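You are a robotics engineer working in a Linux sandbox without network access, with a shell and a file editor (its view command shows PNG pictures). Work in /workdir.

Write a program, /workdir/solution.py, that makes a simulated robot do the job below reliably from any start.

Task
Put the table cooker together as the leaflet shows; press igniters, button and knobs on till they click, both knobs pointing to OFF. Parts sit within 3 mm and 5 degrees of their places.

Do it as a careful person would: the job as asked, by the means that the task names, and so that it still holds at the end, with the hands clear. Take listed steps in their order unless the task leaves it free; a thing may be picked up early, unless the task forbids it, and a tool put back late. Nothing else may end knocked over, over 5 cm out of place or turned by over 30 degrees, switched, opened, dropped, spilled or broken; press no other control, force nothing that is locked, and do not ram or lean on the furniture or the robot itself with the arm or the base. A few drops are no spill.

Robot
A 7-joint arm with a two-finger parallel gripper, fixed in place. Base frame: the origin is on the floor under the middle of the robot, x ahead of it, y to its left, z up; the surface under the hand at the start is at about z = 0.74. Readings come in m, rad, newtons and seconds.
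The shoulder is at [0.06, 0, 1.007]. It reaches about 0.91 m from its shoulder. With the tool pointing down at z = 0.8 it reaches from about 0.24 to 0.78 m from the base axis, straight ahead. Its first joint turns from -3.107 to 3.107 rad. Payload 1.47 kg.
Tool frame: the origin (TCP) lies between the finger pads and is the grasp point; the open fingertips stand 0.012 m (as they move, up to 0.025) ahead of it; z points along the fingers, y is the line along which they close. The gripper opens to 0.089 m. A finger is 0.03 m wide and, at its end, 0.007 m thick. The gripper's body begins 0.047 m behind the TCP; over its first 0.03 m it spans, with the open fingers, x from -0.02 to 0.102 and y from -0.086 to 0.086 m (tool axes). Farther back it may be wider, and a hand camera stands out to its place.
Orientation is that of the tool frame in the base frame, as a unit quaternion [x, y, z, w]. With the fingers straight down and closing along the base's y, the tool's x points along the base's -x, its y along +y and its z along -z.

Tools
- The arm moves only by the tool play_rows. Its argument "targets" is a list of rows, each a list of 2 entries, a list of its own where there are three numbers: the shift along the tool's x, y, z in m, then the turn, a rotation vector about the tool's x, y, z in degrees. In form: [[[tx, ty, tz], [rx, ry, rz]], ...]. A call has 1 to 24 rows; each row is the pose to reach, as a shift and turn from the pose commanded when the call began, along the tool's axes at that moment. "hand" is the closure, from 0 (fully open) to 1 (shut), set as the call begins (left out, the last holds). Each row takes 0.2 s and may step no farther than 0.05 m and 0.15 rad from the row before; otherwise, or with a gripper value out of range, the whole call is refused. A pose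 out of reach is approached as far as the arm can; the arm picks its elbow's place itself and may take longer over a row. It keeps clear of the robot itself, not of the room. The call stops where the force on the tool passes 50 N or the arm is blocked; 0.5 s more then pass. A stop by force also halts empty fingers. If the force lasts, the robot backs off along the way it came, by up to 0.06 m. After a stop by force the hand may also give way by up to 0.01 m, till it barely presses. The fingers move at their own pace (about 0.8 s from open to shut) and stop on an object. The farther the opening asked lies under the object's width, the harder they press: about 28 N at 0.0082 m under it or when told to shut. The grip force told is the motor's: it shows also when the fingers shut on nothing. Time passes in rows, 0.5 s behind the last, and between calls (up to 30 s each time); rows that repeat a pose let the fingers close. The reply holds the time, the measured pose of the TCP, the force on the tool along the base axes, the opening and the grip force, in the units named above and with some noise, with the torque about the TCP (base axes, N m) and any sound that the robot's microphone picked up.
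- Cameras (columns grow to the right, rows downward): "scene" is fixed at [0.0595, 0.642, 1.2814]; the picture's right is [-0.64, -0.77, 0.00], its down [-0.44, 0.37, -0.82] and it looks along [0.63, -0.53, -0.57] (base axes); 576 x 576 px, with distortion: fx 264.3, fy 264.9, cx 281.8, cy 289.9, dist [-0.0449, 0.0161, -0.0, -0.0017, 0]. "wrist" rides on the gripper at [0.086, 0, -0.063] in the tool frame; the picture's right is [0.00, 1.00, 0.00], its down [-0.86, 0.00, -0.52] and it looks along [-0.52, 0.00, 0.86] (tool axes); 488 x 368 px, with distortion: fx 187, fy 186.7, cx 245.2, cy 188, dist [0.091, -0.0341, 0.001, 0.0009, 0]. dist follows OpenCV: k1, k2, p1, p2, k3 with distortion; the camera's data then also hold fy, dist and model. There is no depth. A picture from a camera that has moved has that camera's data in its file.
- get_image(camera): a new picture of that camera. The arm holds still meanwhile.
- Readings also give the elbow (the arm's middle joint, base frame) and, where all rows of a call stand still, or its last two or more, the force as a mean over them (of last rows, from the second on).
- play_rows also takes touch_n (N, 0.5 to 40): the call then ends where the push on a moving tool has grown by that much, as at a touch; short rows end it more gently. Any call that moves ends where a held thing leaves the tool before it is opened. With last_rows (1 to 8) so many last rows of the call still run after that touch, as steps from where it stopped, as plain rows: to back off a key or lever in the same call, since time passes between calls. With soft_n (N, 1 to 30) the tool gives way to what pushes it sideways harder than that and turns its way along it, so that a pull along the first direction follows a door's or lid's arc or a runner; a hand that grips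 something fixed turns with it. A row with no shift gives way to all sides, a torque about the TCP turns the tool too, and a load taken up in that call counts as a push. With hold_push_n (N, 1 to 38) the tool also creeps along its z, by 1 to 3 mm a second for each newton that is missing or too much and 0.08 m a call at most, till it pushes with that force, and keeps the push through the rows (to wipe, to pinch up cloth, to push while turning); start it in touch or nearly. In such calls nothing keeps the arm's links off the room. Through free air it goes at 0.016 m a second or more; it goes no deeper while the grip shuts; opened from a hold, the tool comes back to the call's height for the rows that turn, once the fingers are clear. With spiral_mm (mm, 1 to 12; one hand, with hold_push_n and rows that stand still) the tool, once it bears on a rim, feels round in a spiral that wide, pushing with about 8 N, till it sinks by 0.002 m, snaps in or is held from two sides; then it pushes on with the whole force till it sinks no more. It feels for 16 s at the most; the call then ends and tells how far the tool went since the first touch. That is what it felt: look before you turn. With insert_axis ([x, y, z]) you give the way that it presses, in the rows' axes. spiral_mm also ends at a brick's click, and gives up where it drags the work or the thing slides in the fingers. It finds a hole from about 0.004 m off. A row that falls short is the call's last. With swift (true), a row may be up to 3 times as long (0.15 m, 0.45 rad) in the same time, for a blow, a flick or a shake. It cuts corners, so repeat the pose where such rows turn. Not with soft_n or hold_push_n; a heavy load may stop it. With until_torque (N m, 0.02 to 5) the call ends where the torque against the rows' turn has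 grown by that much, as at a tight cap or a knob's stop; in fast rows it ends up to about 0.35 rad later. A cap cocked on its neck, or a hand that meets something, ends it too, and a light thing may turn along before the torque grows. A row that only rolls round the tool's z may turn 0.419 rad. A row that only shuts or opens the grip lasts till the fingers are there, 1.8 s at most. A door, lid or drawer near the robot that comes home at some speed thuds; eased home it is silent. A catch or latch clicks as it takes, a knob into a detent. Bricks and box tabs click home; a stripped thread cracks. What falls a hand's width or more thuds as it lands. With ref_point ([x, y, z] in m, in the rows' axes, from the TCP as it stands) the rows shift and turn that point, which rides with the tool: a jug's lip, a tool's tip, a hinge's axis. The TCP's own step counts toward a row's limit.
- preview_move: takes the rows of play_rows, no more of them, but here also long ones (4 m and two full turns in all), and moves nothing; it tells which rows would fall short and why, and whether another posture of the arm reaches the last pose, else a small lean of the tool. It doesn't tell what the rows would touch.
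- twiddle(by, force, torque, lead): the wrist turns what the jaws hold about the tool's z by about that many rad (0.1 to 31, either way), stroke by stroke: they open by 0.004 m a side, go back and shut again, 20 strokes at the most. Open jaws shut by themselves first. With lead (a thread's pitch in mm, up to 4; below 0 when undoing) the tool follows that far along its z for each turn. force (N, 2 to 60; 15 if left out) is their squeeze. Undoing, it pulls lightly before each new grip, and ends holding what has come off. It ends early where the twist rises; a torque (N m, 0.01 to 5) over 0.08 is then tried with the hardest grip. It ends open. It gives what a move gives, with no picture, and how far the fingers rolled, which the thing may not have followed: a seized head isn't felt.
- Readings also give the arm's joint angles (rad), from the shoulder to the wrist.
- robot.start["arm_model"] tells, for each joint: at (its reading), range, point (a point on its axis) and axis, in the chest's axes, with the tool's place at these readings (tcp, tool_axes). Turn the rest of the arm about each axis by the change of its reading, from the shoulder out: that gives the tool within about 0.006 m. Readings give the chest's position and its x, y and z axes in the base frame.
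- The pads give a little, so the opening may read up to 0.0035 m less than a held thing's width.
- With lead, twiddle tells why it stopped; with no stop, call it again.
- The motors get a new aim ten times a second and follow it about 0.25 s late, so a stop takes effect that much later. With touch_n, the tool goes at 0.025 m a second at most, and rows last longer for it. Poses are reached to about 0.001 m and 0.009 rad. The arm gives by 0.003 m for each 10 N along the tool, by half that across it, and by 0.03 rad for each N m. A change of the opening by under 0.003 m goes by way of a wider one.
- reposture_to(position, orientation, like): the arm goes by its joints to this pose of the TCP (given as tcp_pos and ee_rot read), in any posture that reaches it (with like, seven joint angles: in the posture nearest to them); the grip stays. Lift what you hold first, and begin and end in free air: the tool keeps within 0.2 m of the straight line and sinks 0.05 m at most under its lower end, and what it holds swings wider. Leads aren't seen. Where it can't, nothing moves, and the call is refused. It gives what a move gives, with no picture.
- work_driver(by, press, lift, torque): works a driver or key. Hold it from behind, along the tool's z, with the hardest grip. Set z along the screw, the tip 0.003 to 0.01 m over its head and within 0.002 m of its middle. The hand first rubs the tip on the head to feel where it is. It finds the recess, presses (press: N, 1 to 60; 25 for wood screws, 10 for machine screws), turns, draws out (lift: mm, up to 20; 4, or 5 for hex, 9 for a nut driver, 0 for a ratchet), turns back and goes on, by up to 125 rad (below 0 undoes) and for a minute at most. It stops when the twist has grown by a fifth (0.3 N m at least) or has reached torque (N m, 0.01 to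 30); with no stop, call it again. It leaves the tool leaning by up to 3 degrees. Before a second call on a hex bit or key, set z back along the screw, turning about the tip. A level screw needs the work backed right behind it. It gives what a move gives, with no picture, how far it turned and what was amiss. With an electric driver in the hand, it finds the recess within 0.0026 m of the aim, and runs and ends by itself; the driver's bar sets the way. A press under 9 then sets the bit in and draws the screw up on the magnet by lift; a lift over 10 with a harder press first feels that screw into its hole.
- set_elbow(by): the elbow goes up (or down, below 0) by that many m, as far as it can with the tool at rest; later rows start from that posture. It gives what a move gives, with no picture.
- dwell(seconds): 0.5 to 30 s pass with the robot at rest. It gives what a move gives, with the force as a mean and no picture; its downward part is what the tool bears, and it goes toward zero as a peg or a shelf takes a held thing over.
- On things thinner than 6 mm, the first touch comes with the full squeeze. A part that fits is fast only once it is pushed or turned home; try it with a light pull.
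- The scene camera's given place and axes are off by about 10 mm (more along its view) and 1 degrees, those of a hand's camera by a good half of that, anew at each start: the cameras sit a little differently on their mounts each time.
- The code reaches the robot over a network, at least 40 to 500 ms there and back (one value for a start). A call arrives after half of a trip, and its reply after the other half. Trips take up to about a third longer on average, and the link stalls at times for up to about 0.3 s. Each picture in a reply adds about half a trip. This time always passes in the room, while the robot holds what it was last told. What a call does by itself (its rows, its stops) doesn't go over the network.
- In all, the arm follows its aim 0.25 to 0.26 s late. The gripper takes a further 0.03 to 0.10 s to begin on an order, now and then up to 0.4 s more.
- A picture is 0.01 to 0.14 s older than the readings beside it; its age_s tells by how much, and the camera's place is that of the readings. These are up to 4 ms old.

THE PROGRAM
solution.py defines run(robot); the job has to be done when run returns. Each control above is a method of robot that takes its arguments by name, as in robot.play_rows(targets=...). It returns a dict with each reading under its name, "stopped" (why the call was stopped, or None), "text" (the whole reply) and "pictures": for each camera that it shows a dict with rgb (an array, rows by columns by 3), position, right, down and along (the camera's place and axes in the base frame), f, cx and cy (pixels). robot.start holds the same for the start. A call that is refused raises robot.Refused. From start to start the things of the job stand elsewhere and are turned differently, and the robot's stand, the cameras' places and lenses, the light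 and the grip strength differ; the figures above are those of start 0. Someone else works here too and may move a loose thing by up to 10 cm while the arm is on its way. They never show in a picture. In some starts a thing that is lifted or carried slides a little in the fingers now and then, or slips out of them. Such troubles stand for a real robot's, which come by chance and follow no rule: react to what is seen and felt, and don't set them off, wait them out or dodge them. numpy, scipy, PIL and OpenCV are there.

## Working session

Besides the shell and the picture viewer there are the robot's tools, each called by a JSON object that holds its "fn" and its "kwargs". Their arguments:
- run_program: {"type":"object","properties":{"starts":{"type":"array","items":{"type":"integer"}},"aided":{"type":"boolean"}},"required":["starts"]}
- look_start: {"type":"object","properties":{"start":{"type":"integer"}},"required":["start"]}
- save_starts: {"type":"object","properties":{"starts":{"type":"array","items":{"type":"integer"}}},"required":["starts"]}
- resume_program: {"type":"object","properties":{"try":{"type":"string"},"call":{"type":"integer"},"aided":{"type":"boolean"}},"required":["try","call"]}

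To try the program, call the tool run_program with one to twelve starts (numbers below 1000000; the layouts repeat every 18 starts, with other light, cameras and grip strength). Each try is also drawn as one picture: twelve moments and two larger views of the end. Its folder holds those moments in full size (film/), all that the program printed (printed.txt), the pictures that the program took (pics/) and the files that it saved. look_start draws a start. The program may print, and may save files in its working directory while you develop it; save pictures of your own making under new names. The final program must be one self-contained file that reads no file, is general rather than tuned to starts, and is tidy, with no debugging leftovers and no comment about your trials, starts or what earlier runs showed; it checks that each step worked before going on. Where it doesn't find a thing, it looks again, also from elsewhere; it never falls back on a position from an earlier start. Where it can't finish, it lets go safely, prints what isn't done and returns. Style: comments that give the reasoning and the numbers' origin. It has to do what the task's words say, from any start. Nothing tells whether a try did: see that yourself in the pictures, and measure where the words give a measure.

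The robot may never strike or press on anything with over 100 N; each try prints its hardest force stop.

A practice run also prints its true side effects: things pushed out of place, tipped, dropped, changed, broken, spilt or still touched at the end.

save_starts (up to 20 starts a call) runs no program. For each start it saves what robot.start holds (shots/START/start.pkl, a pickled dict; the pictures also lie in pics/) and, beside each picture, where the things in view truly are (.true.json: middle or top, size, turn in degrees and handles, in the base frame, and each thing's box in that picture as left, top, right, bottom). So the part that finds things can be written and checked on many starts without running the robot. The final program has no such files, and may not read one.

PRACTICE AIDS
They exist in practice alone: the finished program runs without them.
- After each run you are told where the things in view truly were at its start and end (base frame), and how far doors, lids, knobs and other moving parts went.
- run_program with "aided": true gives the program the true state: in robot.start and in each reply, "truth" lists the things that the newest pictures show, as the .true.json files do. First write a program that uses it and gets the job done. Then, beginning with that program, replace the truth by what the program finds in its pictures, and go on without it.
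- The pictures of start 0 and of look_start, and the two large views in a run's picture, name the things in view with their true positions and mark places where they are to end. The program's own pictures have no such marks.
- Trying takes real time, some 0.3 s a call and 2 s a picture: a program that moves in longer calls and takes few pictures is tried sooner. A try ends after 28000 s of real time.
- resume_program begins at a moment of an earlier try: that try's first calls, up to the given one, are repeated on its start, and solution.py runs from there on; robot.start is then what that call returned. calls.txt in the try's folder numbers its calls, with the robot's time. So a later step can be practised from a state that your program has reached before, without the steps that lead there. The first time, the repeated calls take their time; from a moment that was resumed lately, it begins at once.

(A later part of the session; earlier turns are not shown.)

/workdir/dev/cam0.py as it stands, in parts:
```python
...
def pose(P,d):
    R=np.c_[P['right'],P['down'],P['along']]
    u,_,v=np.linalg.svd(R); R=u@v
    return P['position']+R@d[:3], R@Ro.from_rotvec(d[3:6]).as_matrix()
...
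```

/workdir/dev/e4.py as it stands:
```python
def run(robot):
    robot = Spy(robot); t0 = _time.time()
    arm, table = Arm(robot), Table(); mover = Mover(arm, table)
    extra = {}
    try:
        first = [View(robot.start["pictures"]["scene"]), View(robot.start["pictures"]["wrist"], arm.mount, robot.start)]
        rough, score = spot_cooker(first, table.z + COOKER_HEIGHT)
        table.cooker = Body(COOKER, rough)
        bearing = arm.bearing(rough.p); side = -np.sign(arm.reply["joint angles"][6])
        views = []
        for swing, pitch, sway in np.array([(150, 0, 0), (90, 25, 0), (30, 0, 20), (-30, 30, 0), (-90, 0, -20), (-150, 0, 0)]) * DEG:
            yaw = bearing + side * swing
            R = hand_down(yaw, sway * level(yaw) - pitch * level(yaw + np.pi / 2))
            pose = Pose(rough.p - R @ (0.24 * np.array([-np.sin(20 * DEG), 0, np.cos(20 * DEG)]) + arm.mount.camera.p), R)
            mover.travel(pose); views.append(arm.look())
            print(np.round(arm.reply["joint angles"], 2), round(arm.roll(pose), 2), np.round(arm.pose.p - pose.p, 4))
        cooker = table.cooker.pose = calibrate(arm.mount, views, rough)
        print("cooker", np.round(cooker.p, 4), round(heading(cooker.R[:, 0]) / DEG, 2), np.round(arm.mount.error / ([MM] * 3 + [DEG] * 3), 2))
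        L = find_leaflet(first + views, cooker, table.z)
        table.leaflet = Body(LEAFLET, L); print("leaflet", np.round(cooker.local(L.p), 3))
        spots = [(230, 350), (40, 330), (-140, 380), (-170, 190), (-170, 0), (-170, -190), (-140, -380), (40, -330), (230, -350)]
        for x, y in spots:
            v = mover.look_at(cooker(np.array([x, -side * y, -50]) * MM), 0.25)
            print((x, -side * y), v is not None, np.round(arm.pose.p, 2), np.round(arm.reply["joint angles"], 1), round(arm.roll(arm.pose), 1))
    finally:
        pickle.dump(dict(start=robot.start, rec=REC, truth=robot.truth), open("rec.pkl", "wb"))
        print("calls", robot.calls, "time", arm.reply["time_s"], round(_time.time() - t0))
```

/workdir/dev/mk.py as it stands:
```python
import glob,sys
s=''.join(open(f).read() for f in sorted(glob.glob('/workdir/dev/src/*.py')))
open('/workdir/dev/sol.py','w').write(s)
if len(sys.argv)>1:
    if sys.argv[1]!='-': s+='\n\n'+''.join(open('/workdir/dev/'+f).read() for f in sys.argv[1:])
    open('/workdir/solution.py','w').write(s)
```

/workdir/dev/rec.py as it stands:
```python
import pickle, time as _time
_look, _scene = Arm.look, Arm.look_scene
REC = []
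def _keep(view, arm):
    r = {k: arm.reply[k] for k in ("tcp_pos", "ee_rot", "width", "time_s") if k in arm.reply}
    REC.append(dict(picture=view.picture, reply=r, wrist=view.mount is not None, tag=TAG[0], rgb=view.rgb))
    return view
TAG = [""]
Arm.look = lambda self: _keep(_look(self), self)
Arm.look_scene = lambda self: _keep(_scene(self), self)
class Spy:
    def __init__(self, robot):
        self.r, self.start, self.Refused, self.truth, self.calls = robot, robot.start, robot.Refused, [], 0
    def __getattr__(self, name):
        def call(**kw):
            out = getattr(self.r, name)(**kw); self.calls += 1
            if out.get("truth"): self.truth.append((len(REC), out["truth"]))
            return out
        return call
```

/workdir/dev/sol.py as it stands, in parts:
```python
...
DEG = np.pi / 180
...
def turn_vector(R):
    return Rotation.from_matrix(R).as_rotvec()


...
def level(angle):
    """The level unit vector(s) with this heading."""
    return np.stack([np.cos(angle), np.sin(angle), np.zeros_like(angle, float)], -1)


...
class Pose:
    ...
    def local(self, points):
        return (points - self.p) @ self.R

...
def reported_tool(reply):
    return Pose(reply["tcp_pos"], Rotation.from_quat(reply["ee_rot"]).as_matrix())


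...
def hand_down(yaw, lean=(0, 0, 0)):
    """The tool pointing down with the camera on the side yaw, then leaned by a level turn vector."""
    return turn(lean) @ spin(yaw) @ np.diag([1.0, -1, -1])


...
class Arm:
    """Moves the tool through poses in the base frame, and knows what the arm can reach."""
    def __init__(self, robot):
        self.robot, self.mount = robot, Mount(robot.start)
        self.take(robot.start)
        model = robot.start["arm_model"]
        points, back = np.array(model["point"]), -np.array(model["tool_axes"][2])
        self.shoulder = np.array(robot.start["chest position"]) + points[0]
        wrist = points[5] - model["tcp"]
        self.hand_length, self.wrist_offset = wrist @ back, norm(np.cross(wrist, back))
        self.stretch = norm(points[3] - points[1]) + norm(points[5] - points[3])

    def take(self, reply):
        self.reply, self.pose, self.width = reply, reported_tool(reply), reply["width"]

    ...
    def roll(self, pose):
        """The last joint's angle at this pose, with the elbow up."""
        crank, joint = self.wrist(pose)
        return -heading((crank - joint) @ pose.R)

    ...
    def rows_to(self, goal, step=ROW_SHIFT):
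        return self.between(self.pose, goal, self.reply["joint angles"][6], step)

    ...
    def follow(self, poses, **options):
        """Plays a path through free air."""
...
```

View /workdir/view/a.png

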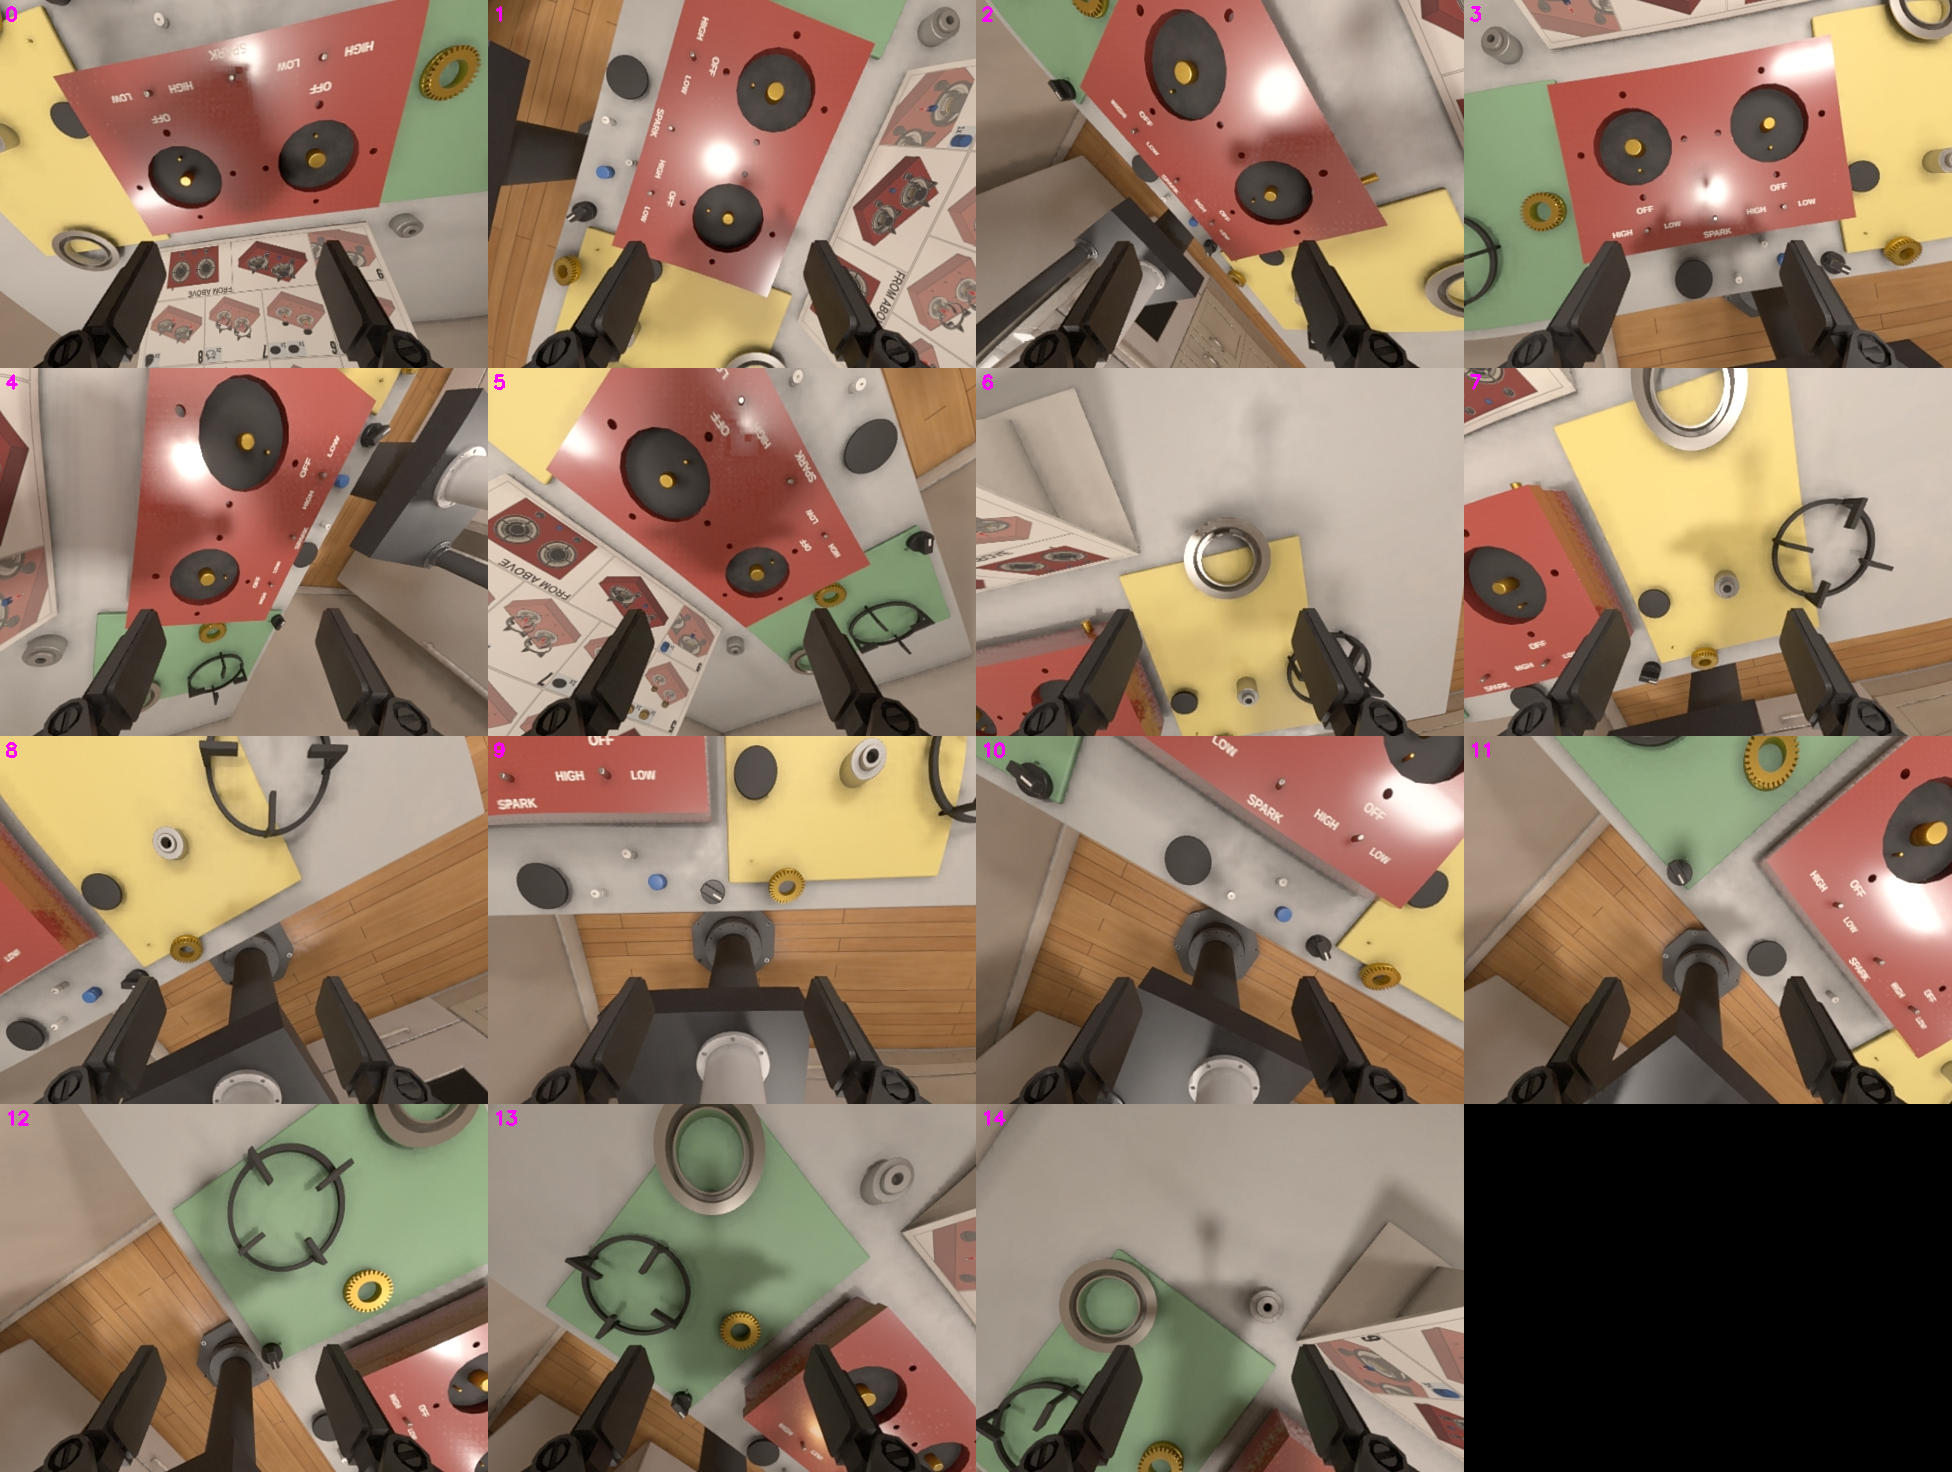

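```bash
cd /workdir/dev && python3 - <<'EOF'
s=open('e4.py').read()
s=s.replace('''            print(np.round(arm.reply["joint angles"], 2), round(arm.roll(pose), 2), np.round(arm.pose.p - pose.p, 4))\n''','')
s=s.replace('''            print((x, -side * y), v is not None, np.round(arm.pose.p, 2), np.round(arm.reply["joint angles"], 1), round(arm.roll(arm.pose), 1))''','''            if v is None: print("no view", x, y)''')
open('e4.py','w').write(s)
EOF
python3 mk.py rec.py e4.py
```

```text
(no output)
```

{"fn": "run_program", "kwargs": {"starts": [1,2,4,5,6,7,8,9,11,12,13,14], "aided": true}}

```text
start 1: the program ran to its end; ended at 65 s after 30 calls; force stops 0; side effects: none; picture: runs/007_start1/film.png
truly, at the start (base frame, m): table cooker middle [0.455, 0.034, 0.774], turned -90.0 degrees; drip ring middle [0.54, 0.399, 0.754], turned -90.0 degrees; large burner body middle [0.505, 0.282, 0.761], turned 83.0 degrees; large flame crown middle [0.671, 0.39, 0.746], turned -124.0 degrees; large flame cap middle [0.417, 0.264, 0.754], turned -90.0 degrees; pan support middle [0.338, 0.464, 0.765], turned -22.0 degrees; drip ring middle [0.622, -0.334, 0.754], turned -125.0 degrees; small burner body middle [0.689, -0.217, 0.753], turned 68.0 degrees; small flame crown middle [0.466, -0.209, 0.754], turned 35.0 degrees; small flame cap middle [0.497, -0.387, 0.754], turned -56.0 degrees; pan support middle [0.328, -0.405, 0.765], turned -82.0 degrees; igniter middle [0.257, 0.171, 0.75], turned -17.0 degrees; gas knob middle [0.264, 0.218, 0.757], turned -130.0 degrees; gas knob middle [0.282, -0.091, 0.751], turned -115.0 degrees; spark button middle [0.298, 0.078, 0.747], turned -173.0 degrees; table cooker leaflet middle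 [0.745, 0.047, 0.873], turned -86.0 degrees
truly, at the end (base frame, m): table cooker middle [0.455, 0.034, 0.774], turned -90.0 degrees; drip ring middle [0.54, 0.399, 0.754], turned -90.0 degrees; large burner body middle [0.505, 0.282, 0.761], turned 83.0 degrees; large flame crown middle [0.671, 0.39, 0.746], turned -124.0 degrees; large flame cap middle [0.417, 0.264, 0.754], turned -90.0 degrees; pan support middle [0.338, 0.464, 0.765], turned -22.0 degrees; drip ring middle [0.622, -0.334, 0.754], turned -125.0 degrees; small burner body middle [0.689, -0.217, 0.753], turned 68.0 degrees; small flame crown middle [0.466, -0.209, 0.754], turned 35.0 degrees; small flame cap middle [0.497, -0.387, 0.754], turned -56.0 degrees; pan support middle [0.328, -0.405, 0.765], turned -82.0 degrees; igniter middle [0.257, 0.171, 0.75], turned -17.0 degrees; gas knob middle [0.264, 0.218, 0.757], turned -130.0 degrees; gas knob middle [0.282, -0.091, 0.751], turned -115.0 degrees; spark button middle [0.298, 0.078, 0.747], turned -173.0 degrees; green prep board middle [0.445, 0.349, 0.747], turned -90.0 degrees
cooker [0.4479 0.034  0.7996] -0.13 [ 1.1  -1.44 -4.42 -0.29 -0.25 -0.25]
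leaflet [ 0.194  0.024 -0.06 ]
calls 30 time 64.5 120

start 2: the program ran to its end; ended at 63 s after 30 calls; force stops 0; side effects: none; picture: runs/007_start2/film.png
truly, at the start (base frame, m): table cooker middle [0.455, 0.134, 0.774], turned -90.0 degrees; drip ring middle [0.565, 0.591, 0.753], turned 148.0 degrees; large burner body middle [0.52, 0.439, 0.761], turned 94.0 degrees; large flame crown middle [0.722, 0.377, 0.746], turned -92.0 degrees; large flame cap middle [0.444, 0.397, 0.754], turned -36.0 degrees; pan support middle [0.333, 0.553, 0.769], turned 21.0 degrees; drip ring middle [0.596, -0.221, 0.754], turned -127.0 degrees; small burner body middle [0.379, -0.081, 0.761], turned 158.0 degrees; small flame crown middle [0.286, 0.212, 0.746], turned 95.0 degrees; small flame cap middle [0.286, -0.023, 0.746], turned 126.0 degrees; pan support middle [0.405, -0.267, 0.769], turned 71.0 degrees; igniter middle [0.378, 0.386, 0.758], turned 86.0 degrees; gas knob middle [0.248, 0.405, 0.751], turned 81.0 degrees; igniter middle [0.408, -0.145, 0.758], turned -113.0 degrees; gas knob middle [0.271, 0.085, 0.751], turned -160.0 degrees; spark button middle [0.484, -0.119, 0.755], turned 100.0 degrees
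truly, at the end (base frame, m): table cooker middle [0.455, 0.134, 0.774], turned -90.0 degrees; drip ring middle [0.565, 0.591, 0.753], turned 148.0 degrees; large burner body middle [0.52, 0.439, 0.761], turned 94.0 degrees; large flame crown middle [0.722, 0.377, 0.746], turned -92.0 degrees; large flame cap middle [0.444, 0.397, 0.754], turned -36.0 degrees; pan support middle [0.333, 0.553, 0.769], turned 21.0 degrees; drip ring middle [0.596, -0.221, 0.754], turned -127.0 degrees; small burner body middle [0.379, -0.081, 0.761], turned 158.0 degrees; small flame crown middle [0.286, 0.212, 0.746], turned 95.0 degrees; small flame cap middle [0.286, -0.023, 0.746], turned 126.0 degrees; pan support middle [0.405, -0.267, 0.769], turned 71.0 degrees; gas knob middle [0.248, 0.405, 0.751], turned 81.0 degrees; igniter middle [0.408, -0.145, 0.758], turned -113.0 degrees; gas knob middle [0.271, 0.085, 0.751], turned -160.0 degrees; spark button middle [0.484, -0.119, 0.755], turned 100.0 degrees; yellow prep board middle [0.439, -0.185, 0.747], turned -90.0 degrees
cooker [0.4481 0.1343 0.7998] -0.04 [ 4.41 -0.81  6.04  0.65 -0.41  0.57]
leaflet [ 0.186 -0.04  -0.06 ]
calls 30 time 62.9 117

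start 4: the program ran to its end; ended at 60 s after 30 calls; force stops 0; side effects: none; picture: runs/007_start4/film.png
truly, at the start (base frame, m): table cooker middle [0.555, 0.084, 0.774], turned -90.0 degrees; drip ring middle [0.739, 0.435, 0.752], turned 42.0 degrees; large burner body middle [0.662, 0.313, 0.761], turned 90.0 degrees; large flame crown middle [0.384, 0.077, 0.746], turned -167.0 degrees; large flame cap middle [0.517, 0.314, 0.754], turned -90.0 degrees; pan support middle [0.397, 0.52, 0.765], turned 77.0 degrees; drip ring middle [0.647, -0.367, 0.754], turned 104.0 degrees; small burner body middle [0.696, -0.258, 0.761], turned -116.0 degrees; small flame crown middle [0.596, -0.223, 0.754], turned -107.0 degrees; small flame cap middle [0.522, -0.156, 0.754], turned -61.0 degrees; pan support middle [0.461, -0.353, 0.769], turned -13.0 degrees; igniter middle [0.544, 0.48, 0.758], turned -107.0 degrees; gas knob middle [0.441, 0.29, 0.759], turned -60.0 degrees; igniter middle [0.401, -0.067, 0.75], turned 130.0 degrees; gas knob middle [0.441, -0.147, 0.759], turned -72.0 degrees; spark button middle [0.36, -0.035, 0.747], turned 160.0 degrees
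truly, at the end (base frame, m): table cooker middle [0.555, 0.084, 0.774], turned -90.0 degrees; drip ring middle [0.739, 0.435, 0.752], turned 42.0 degrees; large burner body middle [0.662, 0.313, 0.761], turned 90.0 degrees; large flame crown middle [0.384, 0.077, 0.746], turned -167.0 degrees; large flame cap middle [0.517, 0.314, 0.754], turned -90.0 degrees; pan support middle [0.397, 0.52, 0.765], turned 77.0 degrees; drip ring middle [0.647, -0.367, 0.754], turned 104.0 degrees; small burner body middle [0.696, -0.258, 0.761], turned -116.0 degrees; gas knob middle [0.441, 0.29, 0.759], turned -60.0 degrees; spark button middle [0.36, -0.035, 0.747], turned 160.0 degrees; green prep board middle [0.545, 0.399, 0.747], turned -90.0 degrees; table cooker leaflet middle [0.85, 0.118, 0.873], turned -90.0 degrees
cooker [0.5481 0.0843 0.7995] -0.2 [ 0.13 -3.76 -1.82 -0.07 -0.05  0.15]
leaflet [ 0.202  0.04  -0.059]
calls 30 time 59.5 95

start 5: the program ran to its end; ended at 59 s after 30 calls; force stops 0; side effects: none; picture: runs/007_start5/film.png
truly, at the start (base frame, m): table cooker middle [0.505, 0.134, 0.774], turned -90.0 degrees; drip ring middle [0.567, 0.607, 0.752], turned 164.0 degrees; large burner body middle [0.609, 0.408, 0.761], turned -60.0 degrees; large flame crown middle [0.353, 0.57, 0.754], turned -2.0 degrees; large flame cap middle [0.623, 0.485, 0.754], turned -178.0 degrees; pan support middle [0.341, 0.422, 0.769], turned -51.0 degrees; drip ring middle [0.68, -0.232, 0.753], turned 75.0 degrees; small burner body middle [0.543, -0.122, 0.761], turned 129.0 degrees; small flame crown middle [0.562, -0.29, 0.754], turned 21.0 degrees; small flame cap middle [0.467, -0.096, 0.754], turned -90.0 degrees; pan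 support middle [0.444, -0.314, 0.765], turned 85.0 degrees; igniter middle [0.36, 0.163, 0.75], turned 78.0 degrees; gas knob middle [0.315, 0.214, 0.751], turned 111.0 degrees; igniter middle [0.576, -0.212, 0.758], turned 57.0 degrees; gas knob middle [0.322, 0.08, 0.751], turned -127.0 degrees; spark button middle [0.357, -0.004, 0.747], turned 166.0 degrees
truly, at the end (base frame, m): table cooker middle [0.505, 0.134, 0.774], turned -90.0 degrees; drip ring middle [0.567, 0.607, 0.752], turned 164.0 degrees; large burner body middle [0.609, 0.408, 0.761], turned -60.0 degrees; large flame crown middle [0.353, 0.57, 0.754], turned -2.0 degrees; large flame cap middle [0.623, 0.485, 0.754], turned -178.0 degrees; pan support middle [0.341, 0.422, 0.769], turned -51.0 degrees; drip ring middle [0.68, -0.232, 0.753], turned 75.0 degrees; small burner body middle [0.543, -0.122, 0.761], turned 129.0 degrees; small flame crown middle [0.562, -0.29, 0.754], turned 21.0 degrees; small flame cap middle [0.467, -0.096, 0.754], turned -90.0 degrees; pan support middle [0.444, -0.314, 0.765], turned 85.0 degrees; gas knob middle [0.315, 0.214, 0.751], turned 111.0 degrees; gas knob middle [0.322, 0.08, 0.751], turned -127.0 degrees; spark button middle [0.357, -0.004, 0.747], turned 166.0 degrees; table cooker leaflet middle [0.775, 0.213, 0.873], turned -92.0 degrees; green prep board middle [0.476, 0.458, 0.747], turned -89.0 degrees
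cooker [0.4982 0.1344 0.7998] 0.0 [ 7.79 -2.37 -5.76 -0.31 -0.17 -0.11]
leaflet [ 0.178  0.096 -0.06 ]
calls 30 time 58.8 112

start 6: the program ran to its end; ended at 64 s after 30 calls; force stops 0; side effects: none; picture: runs/007_start6/film.png
truly, at the start (base frame, m): table cooker middle [0.455, -0.166, 0.774], turned -90.0 degrees; drip ring middle [0.54, 0.199, 0.754], turned -90.0 degrees; large burner body middle [0.579, 0.038, 0.761], turned -87.0 degrees; large flame crown middle [0.72, 0.194, 0.746], turned -51.0 degrees; large flame cap middle [0.263, 0.069, 0.752], turned -162.0 degrees; pan support middle [0.354, 0.24, 0.769], turned 10.0 degrees; drip ring middle [0.531, -0.571, 0.754], turned 113.0 degrees; small burner body middle [0.751, -0.406, 0.753], turned -150.0 degrees; small flame crown middle [0.286, -0.27, 0.746], turned -98.0 degrees; small flame cap middle [0.272, -0.191, 0.746], turned 53.0 degrees; pan support middle [0.36, -0.531, 0.769], turned -78.0 degrees; igniter middle [0.507, 0.292, 0.745], turned -175.0 degrees; gas knob middle [0.405, 0.098, 0.759], turned -45.0 degrees; gas knob middle [0.469, -0.375, 0.759], turned 151.0 degrees; spark button middle [0.409, -0.407, 0.755], turned 109.0 degrees; green prep board middle [0.445, 0.149, 0.747], turned -90.0 degrees
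truly, at the end (base frame, m): table cooker middle [0.455, -0.166, 0.774], turned -90.0 degrees; drip ring middle [0.54, 0.199, 0.754], turned -90.0 degrees; large burner body middle [0.579, 0.038, 0.761], turned -87.0 degrees; large flame crown middle [0.72, 0.194, 0.746], turned -51.0 degrees; large flame cap middle [0.263, 0.069, 0.752], turned -162.0 degrees; pan support middle [0.354, 0.24, 0.769], turned 10.0 degrees; drip ring middle [0.531, -0.571, 0.754], turned 113.0 degrees; small burner body middle [0.751, -0.406, 0.753], turned -150.0 degrees; small flame crown middle [0.286, -0.27, 0.746], turned -98.0 degrees; small flame cap middle [0.272, -0.191, 0.746], turned 53.0 degrees; pan support middle [0.36, -0.531, 0.769], turned -78.0 degrees; igniter middle [0.507, 0.292, 0.745], turned -175.0 degrees; gas knob middle [0.405, 0.098, 0.759], turned -45.0 degrees; gas knob middle [0.469, -0.375, 0.759], turned 151.0 degrees; spark button middle [0.409, -0.407, 0.755], turned 109.0 degrees; green prep board middle [0.445, 0.149, 0.747], turned -90.0 degrees
cooker [ 0.4481 -0.1657  0.7992] -0.15 [-4.58  0.95  8.94  0.14  0.54 -0.02]
leaflet [ 0.194  0.032 -0.059]
calls 30 time 63.4 108

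start 7: the program ran to its end; ended at 73 s after 30 calls; force stops 0; side effects: none; picture: runs/007_start7/film.png
truly, at the start (base frame, m): table cooker middle [0.368, 0.416, 0.774], turned -45.0 degrees; drip ring middle [0.11, 0.746, 0.754], turned -174.0 degrees; large burner body middle [0.149, 0.341, 0.753], turned 153.0 degrees; large flame crown middle [0.219, 0.621, 0.754], turned -151.0 degrees; large flame cap middle [0.117, 0.523, 0.754], turned 135.0 degrees; pan support middle [-0.02, 0.597, 0.765], turned 35.0 degrees; drip ring middle [0.745, 0.159, 0.754], turned 146.0 degrees; small burner body middle [0.721, 0.38, 0.753], turned 55.0 degrees; small flame crown middle [0.343, 0.204, 0.746], turned -125.0 degrees; small flame cap middle [0.482, 0.195, 0.754], turned 46.0 degrees; pan support middle [0.581, 0.053, 0.769], turned 67.0 degrees; igniter middle [0.099, 0.412, 0.75], turned -87.0 degrees; gas knob middle [0.065, 0.44, 0.755], turned 32.0 degrees; igniter middle [0.239, 0.301, 0.75], turned -61.0 degrees; gas knob middle [0.558, 0.296, 0.759], turned 172.0 degrees; spark button middle [0.3, 0.244, 0.747], turned 166.0 degrees
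truly, at the end (base frame, m): table cooker middle [0.368, 0.416, 0.774], turned -45.0 degrees; drip ring middle [0.11, 0.746, 0.754], turned -174.0 degrees; large burner body middle [0.149, 0.341, 0.753], turned 153.0 degrees; large flame crown middle [0.219, 0.621, 0.754], turned -151.0 degrees; pan support middle [-0.02, 0.597, 0.765], turned 35.0 degrees; drip ring middle [0.745, 0.159, 0.754], turned 146.0 degrees; small burner body middle [0.721, 0.38, 0.753], turned 55.0 degrees; small flame crown middle [0.343, 0.204, 0.746], turned -125.0 degrees; small flame cap middle [0.482, 0.195, 0.754], turned 46.0 degrees; pan support middle [0.581, 0.053, 0.769], turned 67.0 degrees; gas knob middle [0.558, 0.296, 0.759], turned 172.0 degrees; spark button middle [0.3, 0.244, 0.747], turned 166.0 degrees; green prep board middle [0.139, 0.632, 0.747], turned -45.0 degrees; table cooker leaflet middle [0.563, 0.626, 0.873], turned -42.0 degrees
cooker [0.3634 0.4115 0.799 ] 44.81 [ 0.3  -1.24  7.28  0.34 -0.24  0.34]
leaflet [ 0.186  0.008 -0.059]
calls 30 time 72.2 131

start 8: the program ran to its end; ended at 75 s after 30 calls; force stops 0; side effects: none; picture: runs/007_start8/film.png
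truly, at the start (base frame, m): table cooker middle [0.455, 0.134, 0.774], turned -90.0 degrees; drip ring middle [0.54, 0.499, 0.754], turned -90.0 degrees; large burner body middle [0.701, 0.423, 0.753], turned -53.0 degrees; large flame crown middle [0.503, 0.364, 0.754], turned -90.0 degrees; large flame cap middle [0.584, 0.349, 0.754], turned 88.0 degrees; pan support middle [0.336, 0.587, 0.765], turned -9.0 degrees; drip ring middle [0.588, -0.238, 0.754], turned -144.0 degrees; small burner body middle [0.534, -0.083, 0.761], turned 33.0 degrees; small flame crown middle [0.29, 0.097, 0.746], turned -152.0 degrees; small flame cap middle [0.257, -0.204, 0.747], turned -159.0 degrees; pan support middle [0.397, -0.319, 0.765], turned 95.0 degrees; gas knob middle [0.297, 0.239, 0.751], turned 114.0 degrees; igniter middle [0.261, -0.139, 0.75], turned -160.0 degrees; gas knob middle [0.355, -0.107, 0.759], turned 145.0 degrees; spark button middle [0.601, -0.109, 0.755], turned 113.0 degrees; yellow prep board middle [0.445, -0.181, 0.747], turned -90.0 degrees
truly, at the end (base frame, m): table cooker middle [0.455, 0.134, 0.774], turned -90.0 degrees; drip ring middle [0.54, 0.499, 0.754], turned -90.0 degrees; large burner body middle [0.701, 0.423, 0.753], turned -53.0 degrees; large flame crown middle [0.503, 0.364, 0.754], turned -90.0 degrees; large flame cap middle [0.584, 0.349, 0.754], turned 88.0 degrees; pan support middle [0.336, 0.587, 0.765], turned -9.0 degrees; drip ring middle [0.588, -0.238, 0.754], turned -144.0 degrees; small burner body middle [0.534, -0.083, 0.761], turned 33.0 degrees; small flame crown middle [0.29, 0.097, 0.746], turned -152.0 degrees; small flame cap middle [0.257, -0.204, 0.747], turned -159.0 degrees; pan support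 middle [0.397, -0.319, 0.765], turned 95.0 degrees; gas knob middle [0.297, 0.239, 0.751], turned 114.0 degrees; igniter middle [0.261, -0.139, 0.75], turned -160.0 degrees; gas knob middle [0.355, -0.107, 0.759], turned 145.0 degrees; spark button middle [0.601, -0.109, 0.755], turned 113.0 degrees; yellow prep board middle [0.445, -0.181, 0.747], turned -90.0 degrees
cooker [0.4479 0.1337 0.7995] 0.2 [ 2.3  -2.47  0.13  0.34  0.27 -0.07]
leaflet [ 0.186 -0.008 -0.06 ]
calls 30 time 73.9 130

start 9: the program ran to its end; ended at 70 s after 31 calls; force stops 0; side effects: none; picture: runs/007_start9/film.png
truly, at the start (base frame, m): table cooker middle [0.505, 0.134, 0.774], turned -90.0 degrees; drip ring middle [0.599, 0.586, 0.753], turned -76.0 degrees; large burner body middle [0.546, 0.418, 0.761], turned 153.0 degrees; large flame crown middle [0.374, 0.4, 0.754], turned 9.0 degrees; large flame cap middle [0.452, 0.391, 0.754], turned 179.0 degrees; pan support middle [0.434, 0.54, 0.769], turned -10.0 degrees; drip ring middle [0.582, -0.247, 0.754], turned -87.0 degrees; small burner body middle [0.619, -0.133, 0.761], turned 110.0 degrees; small flame crown middle [0.71, -0.146, 0.746], turned -74.0 degrees; small flame cap middle [0.484, -0.181, 0.754], turned 174.0 degrees; pan support middle [0.354, -0.303, 0.765], turned -162.0 degrees; gas knob middle [0.333, 0.225, 0.751], turned -39.0 degrees; igniter middle [0.348, -0.189, 0.758], turned -97.0 degrees; gas knob middle [0.554, -0.118, 0.759], turned 59.0 degrees; spark button middle [0.623, -0.316, 0.755], turned -76.0 degrees; yellow prep board middle [0.485, -0.202, 0.747], turned -87.0 degrees
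truly, at the end (base frame, m): table cooker middle [0.505, 0.134, 0.774], turned -90.0 degrees; drip ring middle [0.599, 0.586, 0.753], turned -76.0 degrees; large burner body middle [0.546, 0.418, 0.761], turned 153.0 degrees; large flame crown middle [0.374, 0.4, 0.754], turned 9.0 degrees; large flame cap middle [0.452, 0.391, 0.754], turned 179.0 degrees; pan support middle [0.434, 0.54, 0.769], turned -10.0 degrees; drip ring middle [0.582, -0.247, 0.754], turned -87.0 degrees; small burner body middle [0.619, -0.133, 0.761], turned 110.0 degrees; small flame crown middle [0.71, -0.146, 0.746], turned -74.0 degrees; small flame cap middle [0.484, -0.181, 0.754], turned 174.0 degrees; pan support middle [0.354, -0.303, 0.765], turned -162.0 degrees; gas knob middle [0.333, 0.225, 0.751], turned -39.0 degrees; igniter middle [0.348, -0.189, 0.758], turned -97.0 degrees; gas knob middle [0.554, -0.118, 0.759], turned 59.0 degrees; spark button middle [0.623, -0.316, 0.755], turned -76.0 degrees; yellow prep board middle [0.485, -0.202, 0.747], turned -87.0 degrees
cooker [0.4982 0.1339 0.7995] -0.15 [-0.4  -2.79 -3.2  -0.14  0.14  0.98]
leaflet [ 0.186  0.032 -0.06 ]
calls 31 time 68.9 126

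start 11: the program crashed; ended at 49 s after 21 calls; force stops 0; side effects: none; picture: runs/007_start11/film.png
truly, at the start (base frame, m): table cooker middle [0.505, 0.234, 0.774], turned -90.0 degrees; drip ring middle [0.626, 0.605, 0.754], turned 124.0 degrees; large burner body middle [0.648, 0.482, 0.761], turned -106.0 degrees; large flame crown middle [0.553, 0.464, 0.754], turned -90.0 degrees; large flame cap middle [0.467, 0.464, 0.754], turned -90.0 degrees; pan support middle [0.401, 0.7, 0.765], turned 162.0 degrees; drip ring middle [0.675, -0.166, 0.754], turned -26.0 degrees; small burner body middle [0.598, -0.041, 0.761], turned 13.0 degrees; small flame crown middle [0.329, 0.196, 0.746], turned -167.0 degrees; small flame cap middle [0.54, -0.034, 0.754], turned 97.0 degrees; pan support middle [0.441, -0.15, 0.769], turned 177.0 degrees; igniter middle [0.525, 0.69, 0.745], turned -5.0 degrees; gas knob middle [0.322, 0.357, 0.751], turned -78.0 degrees; igniter middle [0.637, -0.068, 0.758], turned -95.0 degrees; gas knob middle [0.333, -0.188, 0.759], turned -120.0 degrees; spark button middle [0.343, 0.275, 0.747], turned 118.0 degrees
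truly, at the end (base frame, m): table cooker middle [0.505, 0.234, 0.774], turned -90.0 degrees; drip ring middle [0.626, 0.605, 0.754], turned 124.0 degrees; large burner body middle [0.648, 0.482, 0.761], turned -106.0 degrees; large flame crown middle [0.553, 0.464, 0.754], turned -90.0 degrees; large flame cap middle [0.467, 0.464, 0.754], turned -90.0 degrees; pan support middle [0.401, 0.7, 0.765], turned 162.0 degrees; drip ring middle [0.675, -0.166, 0.754], turned -26.0 degrees; small burner body middle [0.598, -0.041, 0.761], turned 13.0 degrees; small flame crown middle [0.329, 0.196, 0.746], turned -167.0 degrees; small flame cap middle [0.54, -0.034, 0.754], turned 97.0 degrees; pan support middle [0.441, -0.15, 0.769], turned 177.0 degrees; igniter middle [0.525, 0.69, 0.745], turned -5.0 degrees; gas knob middle [0.322, 0.357, 0.751], turned -78.0 degrees; gas knob middle [0.333, -0.188, 0.759], turned -120.0 degrees; spark button middle [0.343, 0.275, 0.747], turned 118.0 degrees; yellow prep board middle [0.494, -0.093, 0.747], turned -90.0 degrees
cooker [0.498  0.2345 0.7994] 0.13 [-0.33  0.46 -6.45  0.43 -0.1  -0.21]
leaflet [ 0.186 -0.016 -0.059]
calls 21 time 48.7 86
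Traceback (most recent call last):
  File "solution.py", line 966, in run
    v = mover.look_at(cooker(np.array([x, -side * y, -50]) * MM), 0.25)
  File "solution.py", line 835, in look_at
    self.arm.follow(path)
    ~~~~~~~~~~~~~~~^^^^^^
  File "solution.py", line 700, in follow
    raise Trouble("the arm fell short of its aim")
<run_path>.Trouble: the arm fell short of its aim

start 12: the program ran to its end; ended at 65 s after 30 calls; force stops 0; side effects: none; picture: runs/007_start12/film.png
truly, at the start (base frame, m): table cooker middle [0.505, 0.134, 0.774], turned -90.0 degrees; drip ring middle [0.621, 0.585, 0.754], turned 154.0 degrees; large burner body middle [0.729, 0.442, 0.753], turned -178.0 degrees; large flame crown middle [0.502, 0.543, 0.754], turned -87.0 degrees; large flame cap middle [0.467, 0.364, 0.754], turned -90.0 degrees; pan support middle [0.379, 0.496, 0.769], turned 14.0 degrees; drip ring middle [0.574, -0.318, 0.753], turned 167.0 degrees; small burner body middle [0.607, -0.07, 0.761], turned -90.0 degrees; small flame crown middle [0.317, -0.183, 0.753], turned 111.0 degrees; small flame cap middle [0.404, -0.179, 0.754], turned -57.0 degrees; pan support middle [0.4, -0.316, 0.765], turned -23.0 degrees; igniter middle [0.605, 0.43, 0.758], turned -3.0 degrees; gas knob middle [0.344, 0.366, 0.759], turned -108.0 degrees; igniter middle [0.315, 0.098, 0.75], turned 118.0 degrees; gas knob middle [0.761, -0.134, 0.751], turned -42.0 degrees; spark button middle [0.347, 0.204, 0.747], turned -120.0 degrees
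truly, at the end (base frame, m): table cooker middle [0.505, 0.134, 0.774], turned -90.0 degrees; drip ring middle [0.621, 0.585, 0.754], turned 154.0 degrees; large burner body middle [0.729, 0.442, 0.753], turned -178.0 degrees; large flame crown middle [0.502, 0.543, 0.754], turned -87.0 degrees; large flame cap middle [0.467, 0.364, 0.754], turned -90.0 degrees; pan support middle [0.379, 0.496, 0.769], turned 14.0 degrees; drip ring middle [0.574, -0.318, 0.753], turned 167.0 degrees; small burner body middle [0.607, -0.07, 0.761], turned -90.0 degrees; small flame crown middle [0.317, -0.183, 0.753], turned 111.0 degrees; small flame cap middle [0.404, -0.179, 0.754], turned -57.0 degrees; pan support middle [0.4, -0.316, 0.765], turned -23.0 degrees; igniter middle [0.605, 0.43, 0.758], turned -3.0 degrees; gas knob middle [0.344, 0.366, 0.759], turned -108.0 degrees; gas knob middle [0.761, -0.134, 0.751], turned -42.0 degrees; spark button middle [0.347, 0.204, 0.747], turned -120.0 degrees; green prep board middle [0.495, 0.449, 0.747], turned -90.0 degrees
cooker [0.4979 0.1342 0.7999] -0.08 [ 1.22 10.54  2.91 -0.3  -0.72  0.33]
leaflet [ 0.202 -0.008 -0.06 ]
calls 30 time 64.9 123

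start 13: the program ran to its end; ended at 66 s after 30 calls; force stops 0; side effects: none; picture: runs/007_start13/film.png
truly, at the start (base frame, m): table cooker middle [0.505, 0.234, 0.774], turned -90.0 degrees; drip ring middle [0.644, 0.639, 0.754], turned -51.0 degrees; large burner body middle [0.659, 0.499, 0.761], turned 154.0 degrees; large flame crown middle [0.553, 0.464, 0.754], turned -90.0 degrees; large flame cap middle [0.467, 0.464, 0.754], turned -90.0 degrees; pan support middle [0.387, 0.632, 0.769], turned 151.0 degrees; drip ring middle [0.661, -0.2, 0.752], turned -131.0 degrees; small burner body middle [0.632, -0.078, 0.761], turned -89.0 degrees; small flame crown middle [0.76, -0.056, 0.746], turned -140.0 degrees; small flame cap middle [0.325, 0.078, 0.746], turned -37.0 degrees; pan support middle [0.427, -0.153, 0.769], turned -94.0 degrees; igniter middle [0.384, 0.488, 0.758], turned -34.0 degrees; gas knob middle [0.307, 0.359, 0.751], turned -179.0 degrees; igniter middle [0.314, -0.19, 0.75], turned 178.0 degrees; gas knob middle [0.348, 0.188, 0.751], turned 66.0 degrees; spark button middle [0.328, 0.238, 0.747], turned -74.0 degrees
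truly, at the end (base frame, m): table cooker middle [0.505, 0.234, 0.774], turned -90.0 degrees; drip ring middle [0.644, 0.639, 0.754], turned -51.0 degrees; large burner body middle [0.659, 0.499, 0.761], turned 154.0 degrees; large flame crown middle [0.553, 0.464, 0.754], turned -90.0 degrees; large flame cap middle [0.467, 0.464, 0.754], turned -90.0 degrees; pan support middle [0.387, 0.632, 0.769], turned 151.0 degrees; drip ring middle [0.661, -0.2, 0.752], turned -131.0 degrees; small burner body middle [0.632, -0.078, 0.761], turned -89.0 degrees; small flame crown middle [0.76, -0.056, 0.746], turned -140.0 degrees; small flame cap middle [0.325, 0.078, 0.746], turned -37.0 degrees; pan support middle [0.427, -0.153, 0.769], turned -94.0 degrees; igniter middle [0.384, 0.488, 0.758], turned -34.0 degrees; gas knob middle [0.307, 0.359, 0.751], turned -179.0 degrees; gas knob middle [0.348, 0.188, 0.751], turned 66.0 degrees; spark button middle [0.328, 0.238, 0.747], turned -74.0 degrees; green prep board middle [0.495, 0.549, 0.747], turned -90.0 degrees
cooker [0.4979 0.234  0.7995] -0.0 [11.17 -8.01 -2.04  0.39 -0.5   0.38]
leaflet [ 0.202  0.    -0.06 ]
calls 30 time 66.0 118

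start 14: the program ran to its end; ended at 59 s after 30 calls; force stops 0; side effects: none; picture: runs/007_start14/film.png
truly, at the start (base frame, m): table cooker middle [0.455, 0.134, 0.774], turned -90.0 degrees; drip ring middle [0.54, 0.499, 0.754], turned -90.0 degrees; large burner body middle [0.683, 0.392, 0.753], turned -27.0 degrees; large flame crown middle [0.663, 0.516, 0.746], turned 71.0 degrees; large flame cap middle [0.49, 0.363, 0.754], turned -25.0 degrees; pan support middle [0.31, 0.582, 0.765], turned -153.0 degrees; drip ring middle [0.62, -0.28, 0.753], turned 95.0 degrees; small burner body middle [0.689, -0.171, 0.753], turned -105.0 degrees; small flame crown middle [0.369, -0.173, 0.754], turned 36.0 degrees; small flame cap middle [0.57, -0.122, 0.754], turned 28.0 degrees; pan support middle [0.392, -0.297, 0.769], turned -83.0 degrees; igniter middle [0.28, 0.11, 0.75], turned 112.0 degrees; gas knob middle [0.571, 0.39, 0.759], turned 64.0 degrees; igniter middle [0.258, -0.193, 0.75], turned 143.0 degrees; gas knob middle [0.275, -0.041, 0.756], turned -12.0 degrees; spark button middle [0.325, -0.089, 0.755], turned 14.0 degrees
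truly, at the end (base frame, m): table cooker middle [0.455, 0.134, 0.774], turned -90.0 degrees; drip ring middle [0.54, 0.499, 0.754], turned -90.0 degrees; large burner body middle [0.683, 0.392, 0.753], turned -27.0 degrees; large flame crown middle [0.663, 0.516, 0.746], turned 71.0 degrees; large flame cap middle [0.49, 0.363, 0.754], turned -25.0 degrees; pan support middle [0.31, 0.582, 0.765], turned -153.0 degrees; drip ring middle [0.62, -0.28, 0.753], turned 95.0 degrees; small burner body middle [0.689, -0.171, 0.753], turned -105.0 degrees; small flame crown middle [0.369, -0.173, 0.754], turned 36.0 degrees; small flame cap middle [0.57, -0.122, 0.754], turned 28.0 degrees; pan support middle [0.392, -0.297, 0.769], turned -83.0 degrees; gas knob middle [0.571, 0.39, 0.759], turned 64.0 degrees; gas knob middle [0.275, -0.041, 0.756], turned -12.0 degrees; spark button middle [0.325, -0.089, 0.755], turned 14.0 degrees; green prep board middle [0.445, 0.449, 0.747], turned -90.0 degrees; table cooker leaflet middle [0.754, 0.114, 0.873], turned -85.0 degrees
cooker [0.4478 0.1343 0.7997] 0.08 [ 1.44  0.44 -5.81  0.18  0.04 -0.14]
leaflet [ 0.194 -0.024 -0.06 ]
calls 30 time 59.0 100
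```

```bash
cd /workdir/dev; tail -4 ../runs/007_start11/calls.txt | cut -c1-600; python3 - <<'EOF'
import pickle, numpy as np
from sol import *
d=pickle.load(open('../runs/007_start11/rec.pkl','rb'))
for r in d['rec'][-3:]: print(np.round(r['reply']['tcp_pos'],3), np.round(reported_tool(r['reply']).axis,2))
print(d['start']['arm_model'].keys()); print(np.round(d['start']['arm_model']['point'],4)); print(np.round(d['start']['arm_model']['axis'],3)); print(np.round(d['start']['arm_model']['at'],3)); print(d['start']['arm_model']['tcp'])
EOF
```

```text
18 43.8 s get_image
19 46.5 s play_rows
20 46.6 s get_image
21 48.7 s play_rows
[ 0.488 -0.084  0.911] [ 0.25 -0.05 -0.97]
[ 0.312 -0.122  0.909] [ 0.24 -0.11 -0.97]
[0.265 0.033 0.928] [ 0. -0. -1.]
dict_keys(['at', 'range', 'point', 'axis', 'slides', 'tcp', 'tool_axes'])
[[ 0.06    0.      0.    ]
 [ 0.06    0.      0.    ]
 [ 0.0547 -0.1766  0.2338]
 [ 0.0994 -0.1551  0.251 ]
 [ 0.391   0.0354  0.295 ]
 [ 0.391   0.0354  0.295 ]
 [ 0.4496  0.0839  0.1981]]
[[ 0.     0.     1.   ]
 [-1.     0.03   0.   ]
 [-0.018 -0.603  0.798]
 [-0.524  0.685  0.506]
 [ 0.768  0.636 -0.066]
 [-0.638  0.77  -0.   ]
 [ 0.     0.    -1.   ]]
[ 1.541 -0.647 -0.995  2.038 -0.532  1.505 -2.45 ]
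[0.4496, 0.0839, 0.0483]
```

View /workdir/runs/007_start11/film.png

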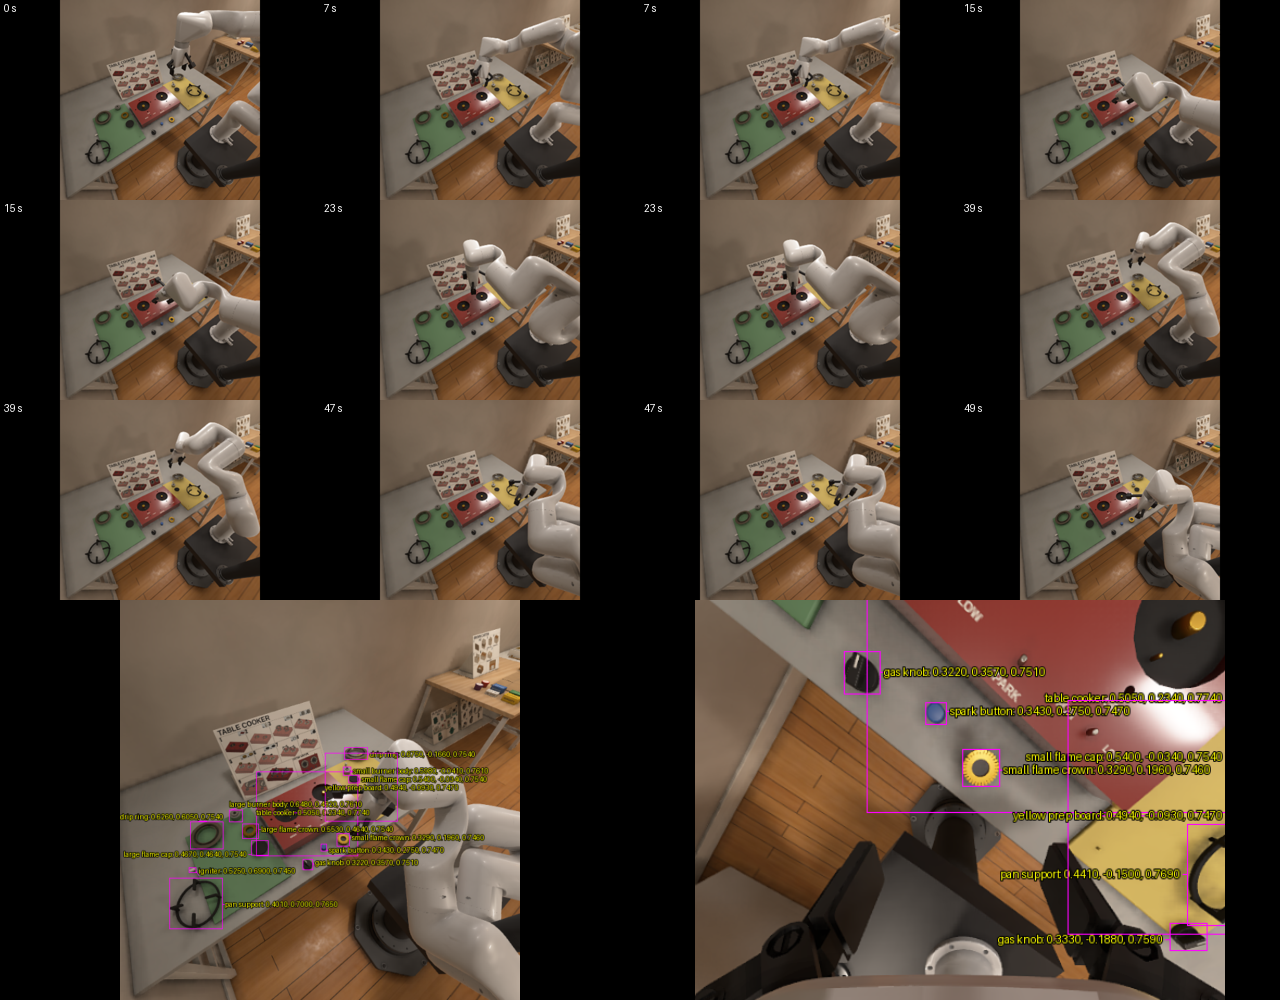

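```bash
cd /workdir/dev; cat > e5.py <<'EOF'
def run(robot):
    robot.start["arm_model"] = robot.start.get("arm_model")
    arm = Arm(robot); 
    def rows(poses): return [[arm.pose.local(p.p).tolist(), (turn_vector(arm.pose.R.T @ p.R) / DEG).tolist()] for p in poses]
    print(np.round(arm.reply["joint angles"], 2), np.round(arm.reply["elbow"], 2))
    arm.follow(arm.rows_to(Pose([0.45, 0.0, 0.97], hand_down(0.0))))
    print(np.round(arm.reply["joint angles"], 2), np.round(arm.reply["elbow"], 2))
    r = robot.set_elbow(by=0.2); arm.take(r); print(r["text"][:300].replace("\n", " | "))
    print(np.round(arm.reply["joint angles"], 2), np.round(arm.reply["elbow"], 2))
    first = True
    for z in (0.765, 0.83, 0.92):
        for yaw, pitch, sway in ((0, 0, 0), (90, 0, 0), (150, 0, 0), (0, 15, 0), (0, 30, 0), (0, 45, 0), (0, -20, 0), (90, 30, 0), (90, -30, 0)):
            R = hand_down(yaw * DEG, -pitch * DEG * level(yaw * DEG + np.pi / 2))
            Rs = np.arange(0.50, 0.19, -0.015)
            poses = [Pose([0.5, 0, 0.95], hand_down(yaw * DEG / 2)), Pose([0.5, 0, 0.9], R)] + [Pose([x, 0, z], R) for x in Rs]
            r = robot.preview_move(targets=rows(poses))
            if first: print({k: v for k, v in r.items() if k != "text"}, r["text"]); first = False
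            import re
            print(z, yaw, pitch, r["text"][:170].replace("\n", " | "))
EOF
python3 mk.py e5.py
```

```text
(no output)
```

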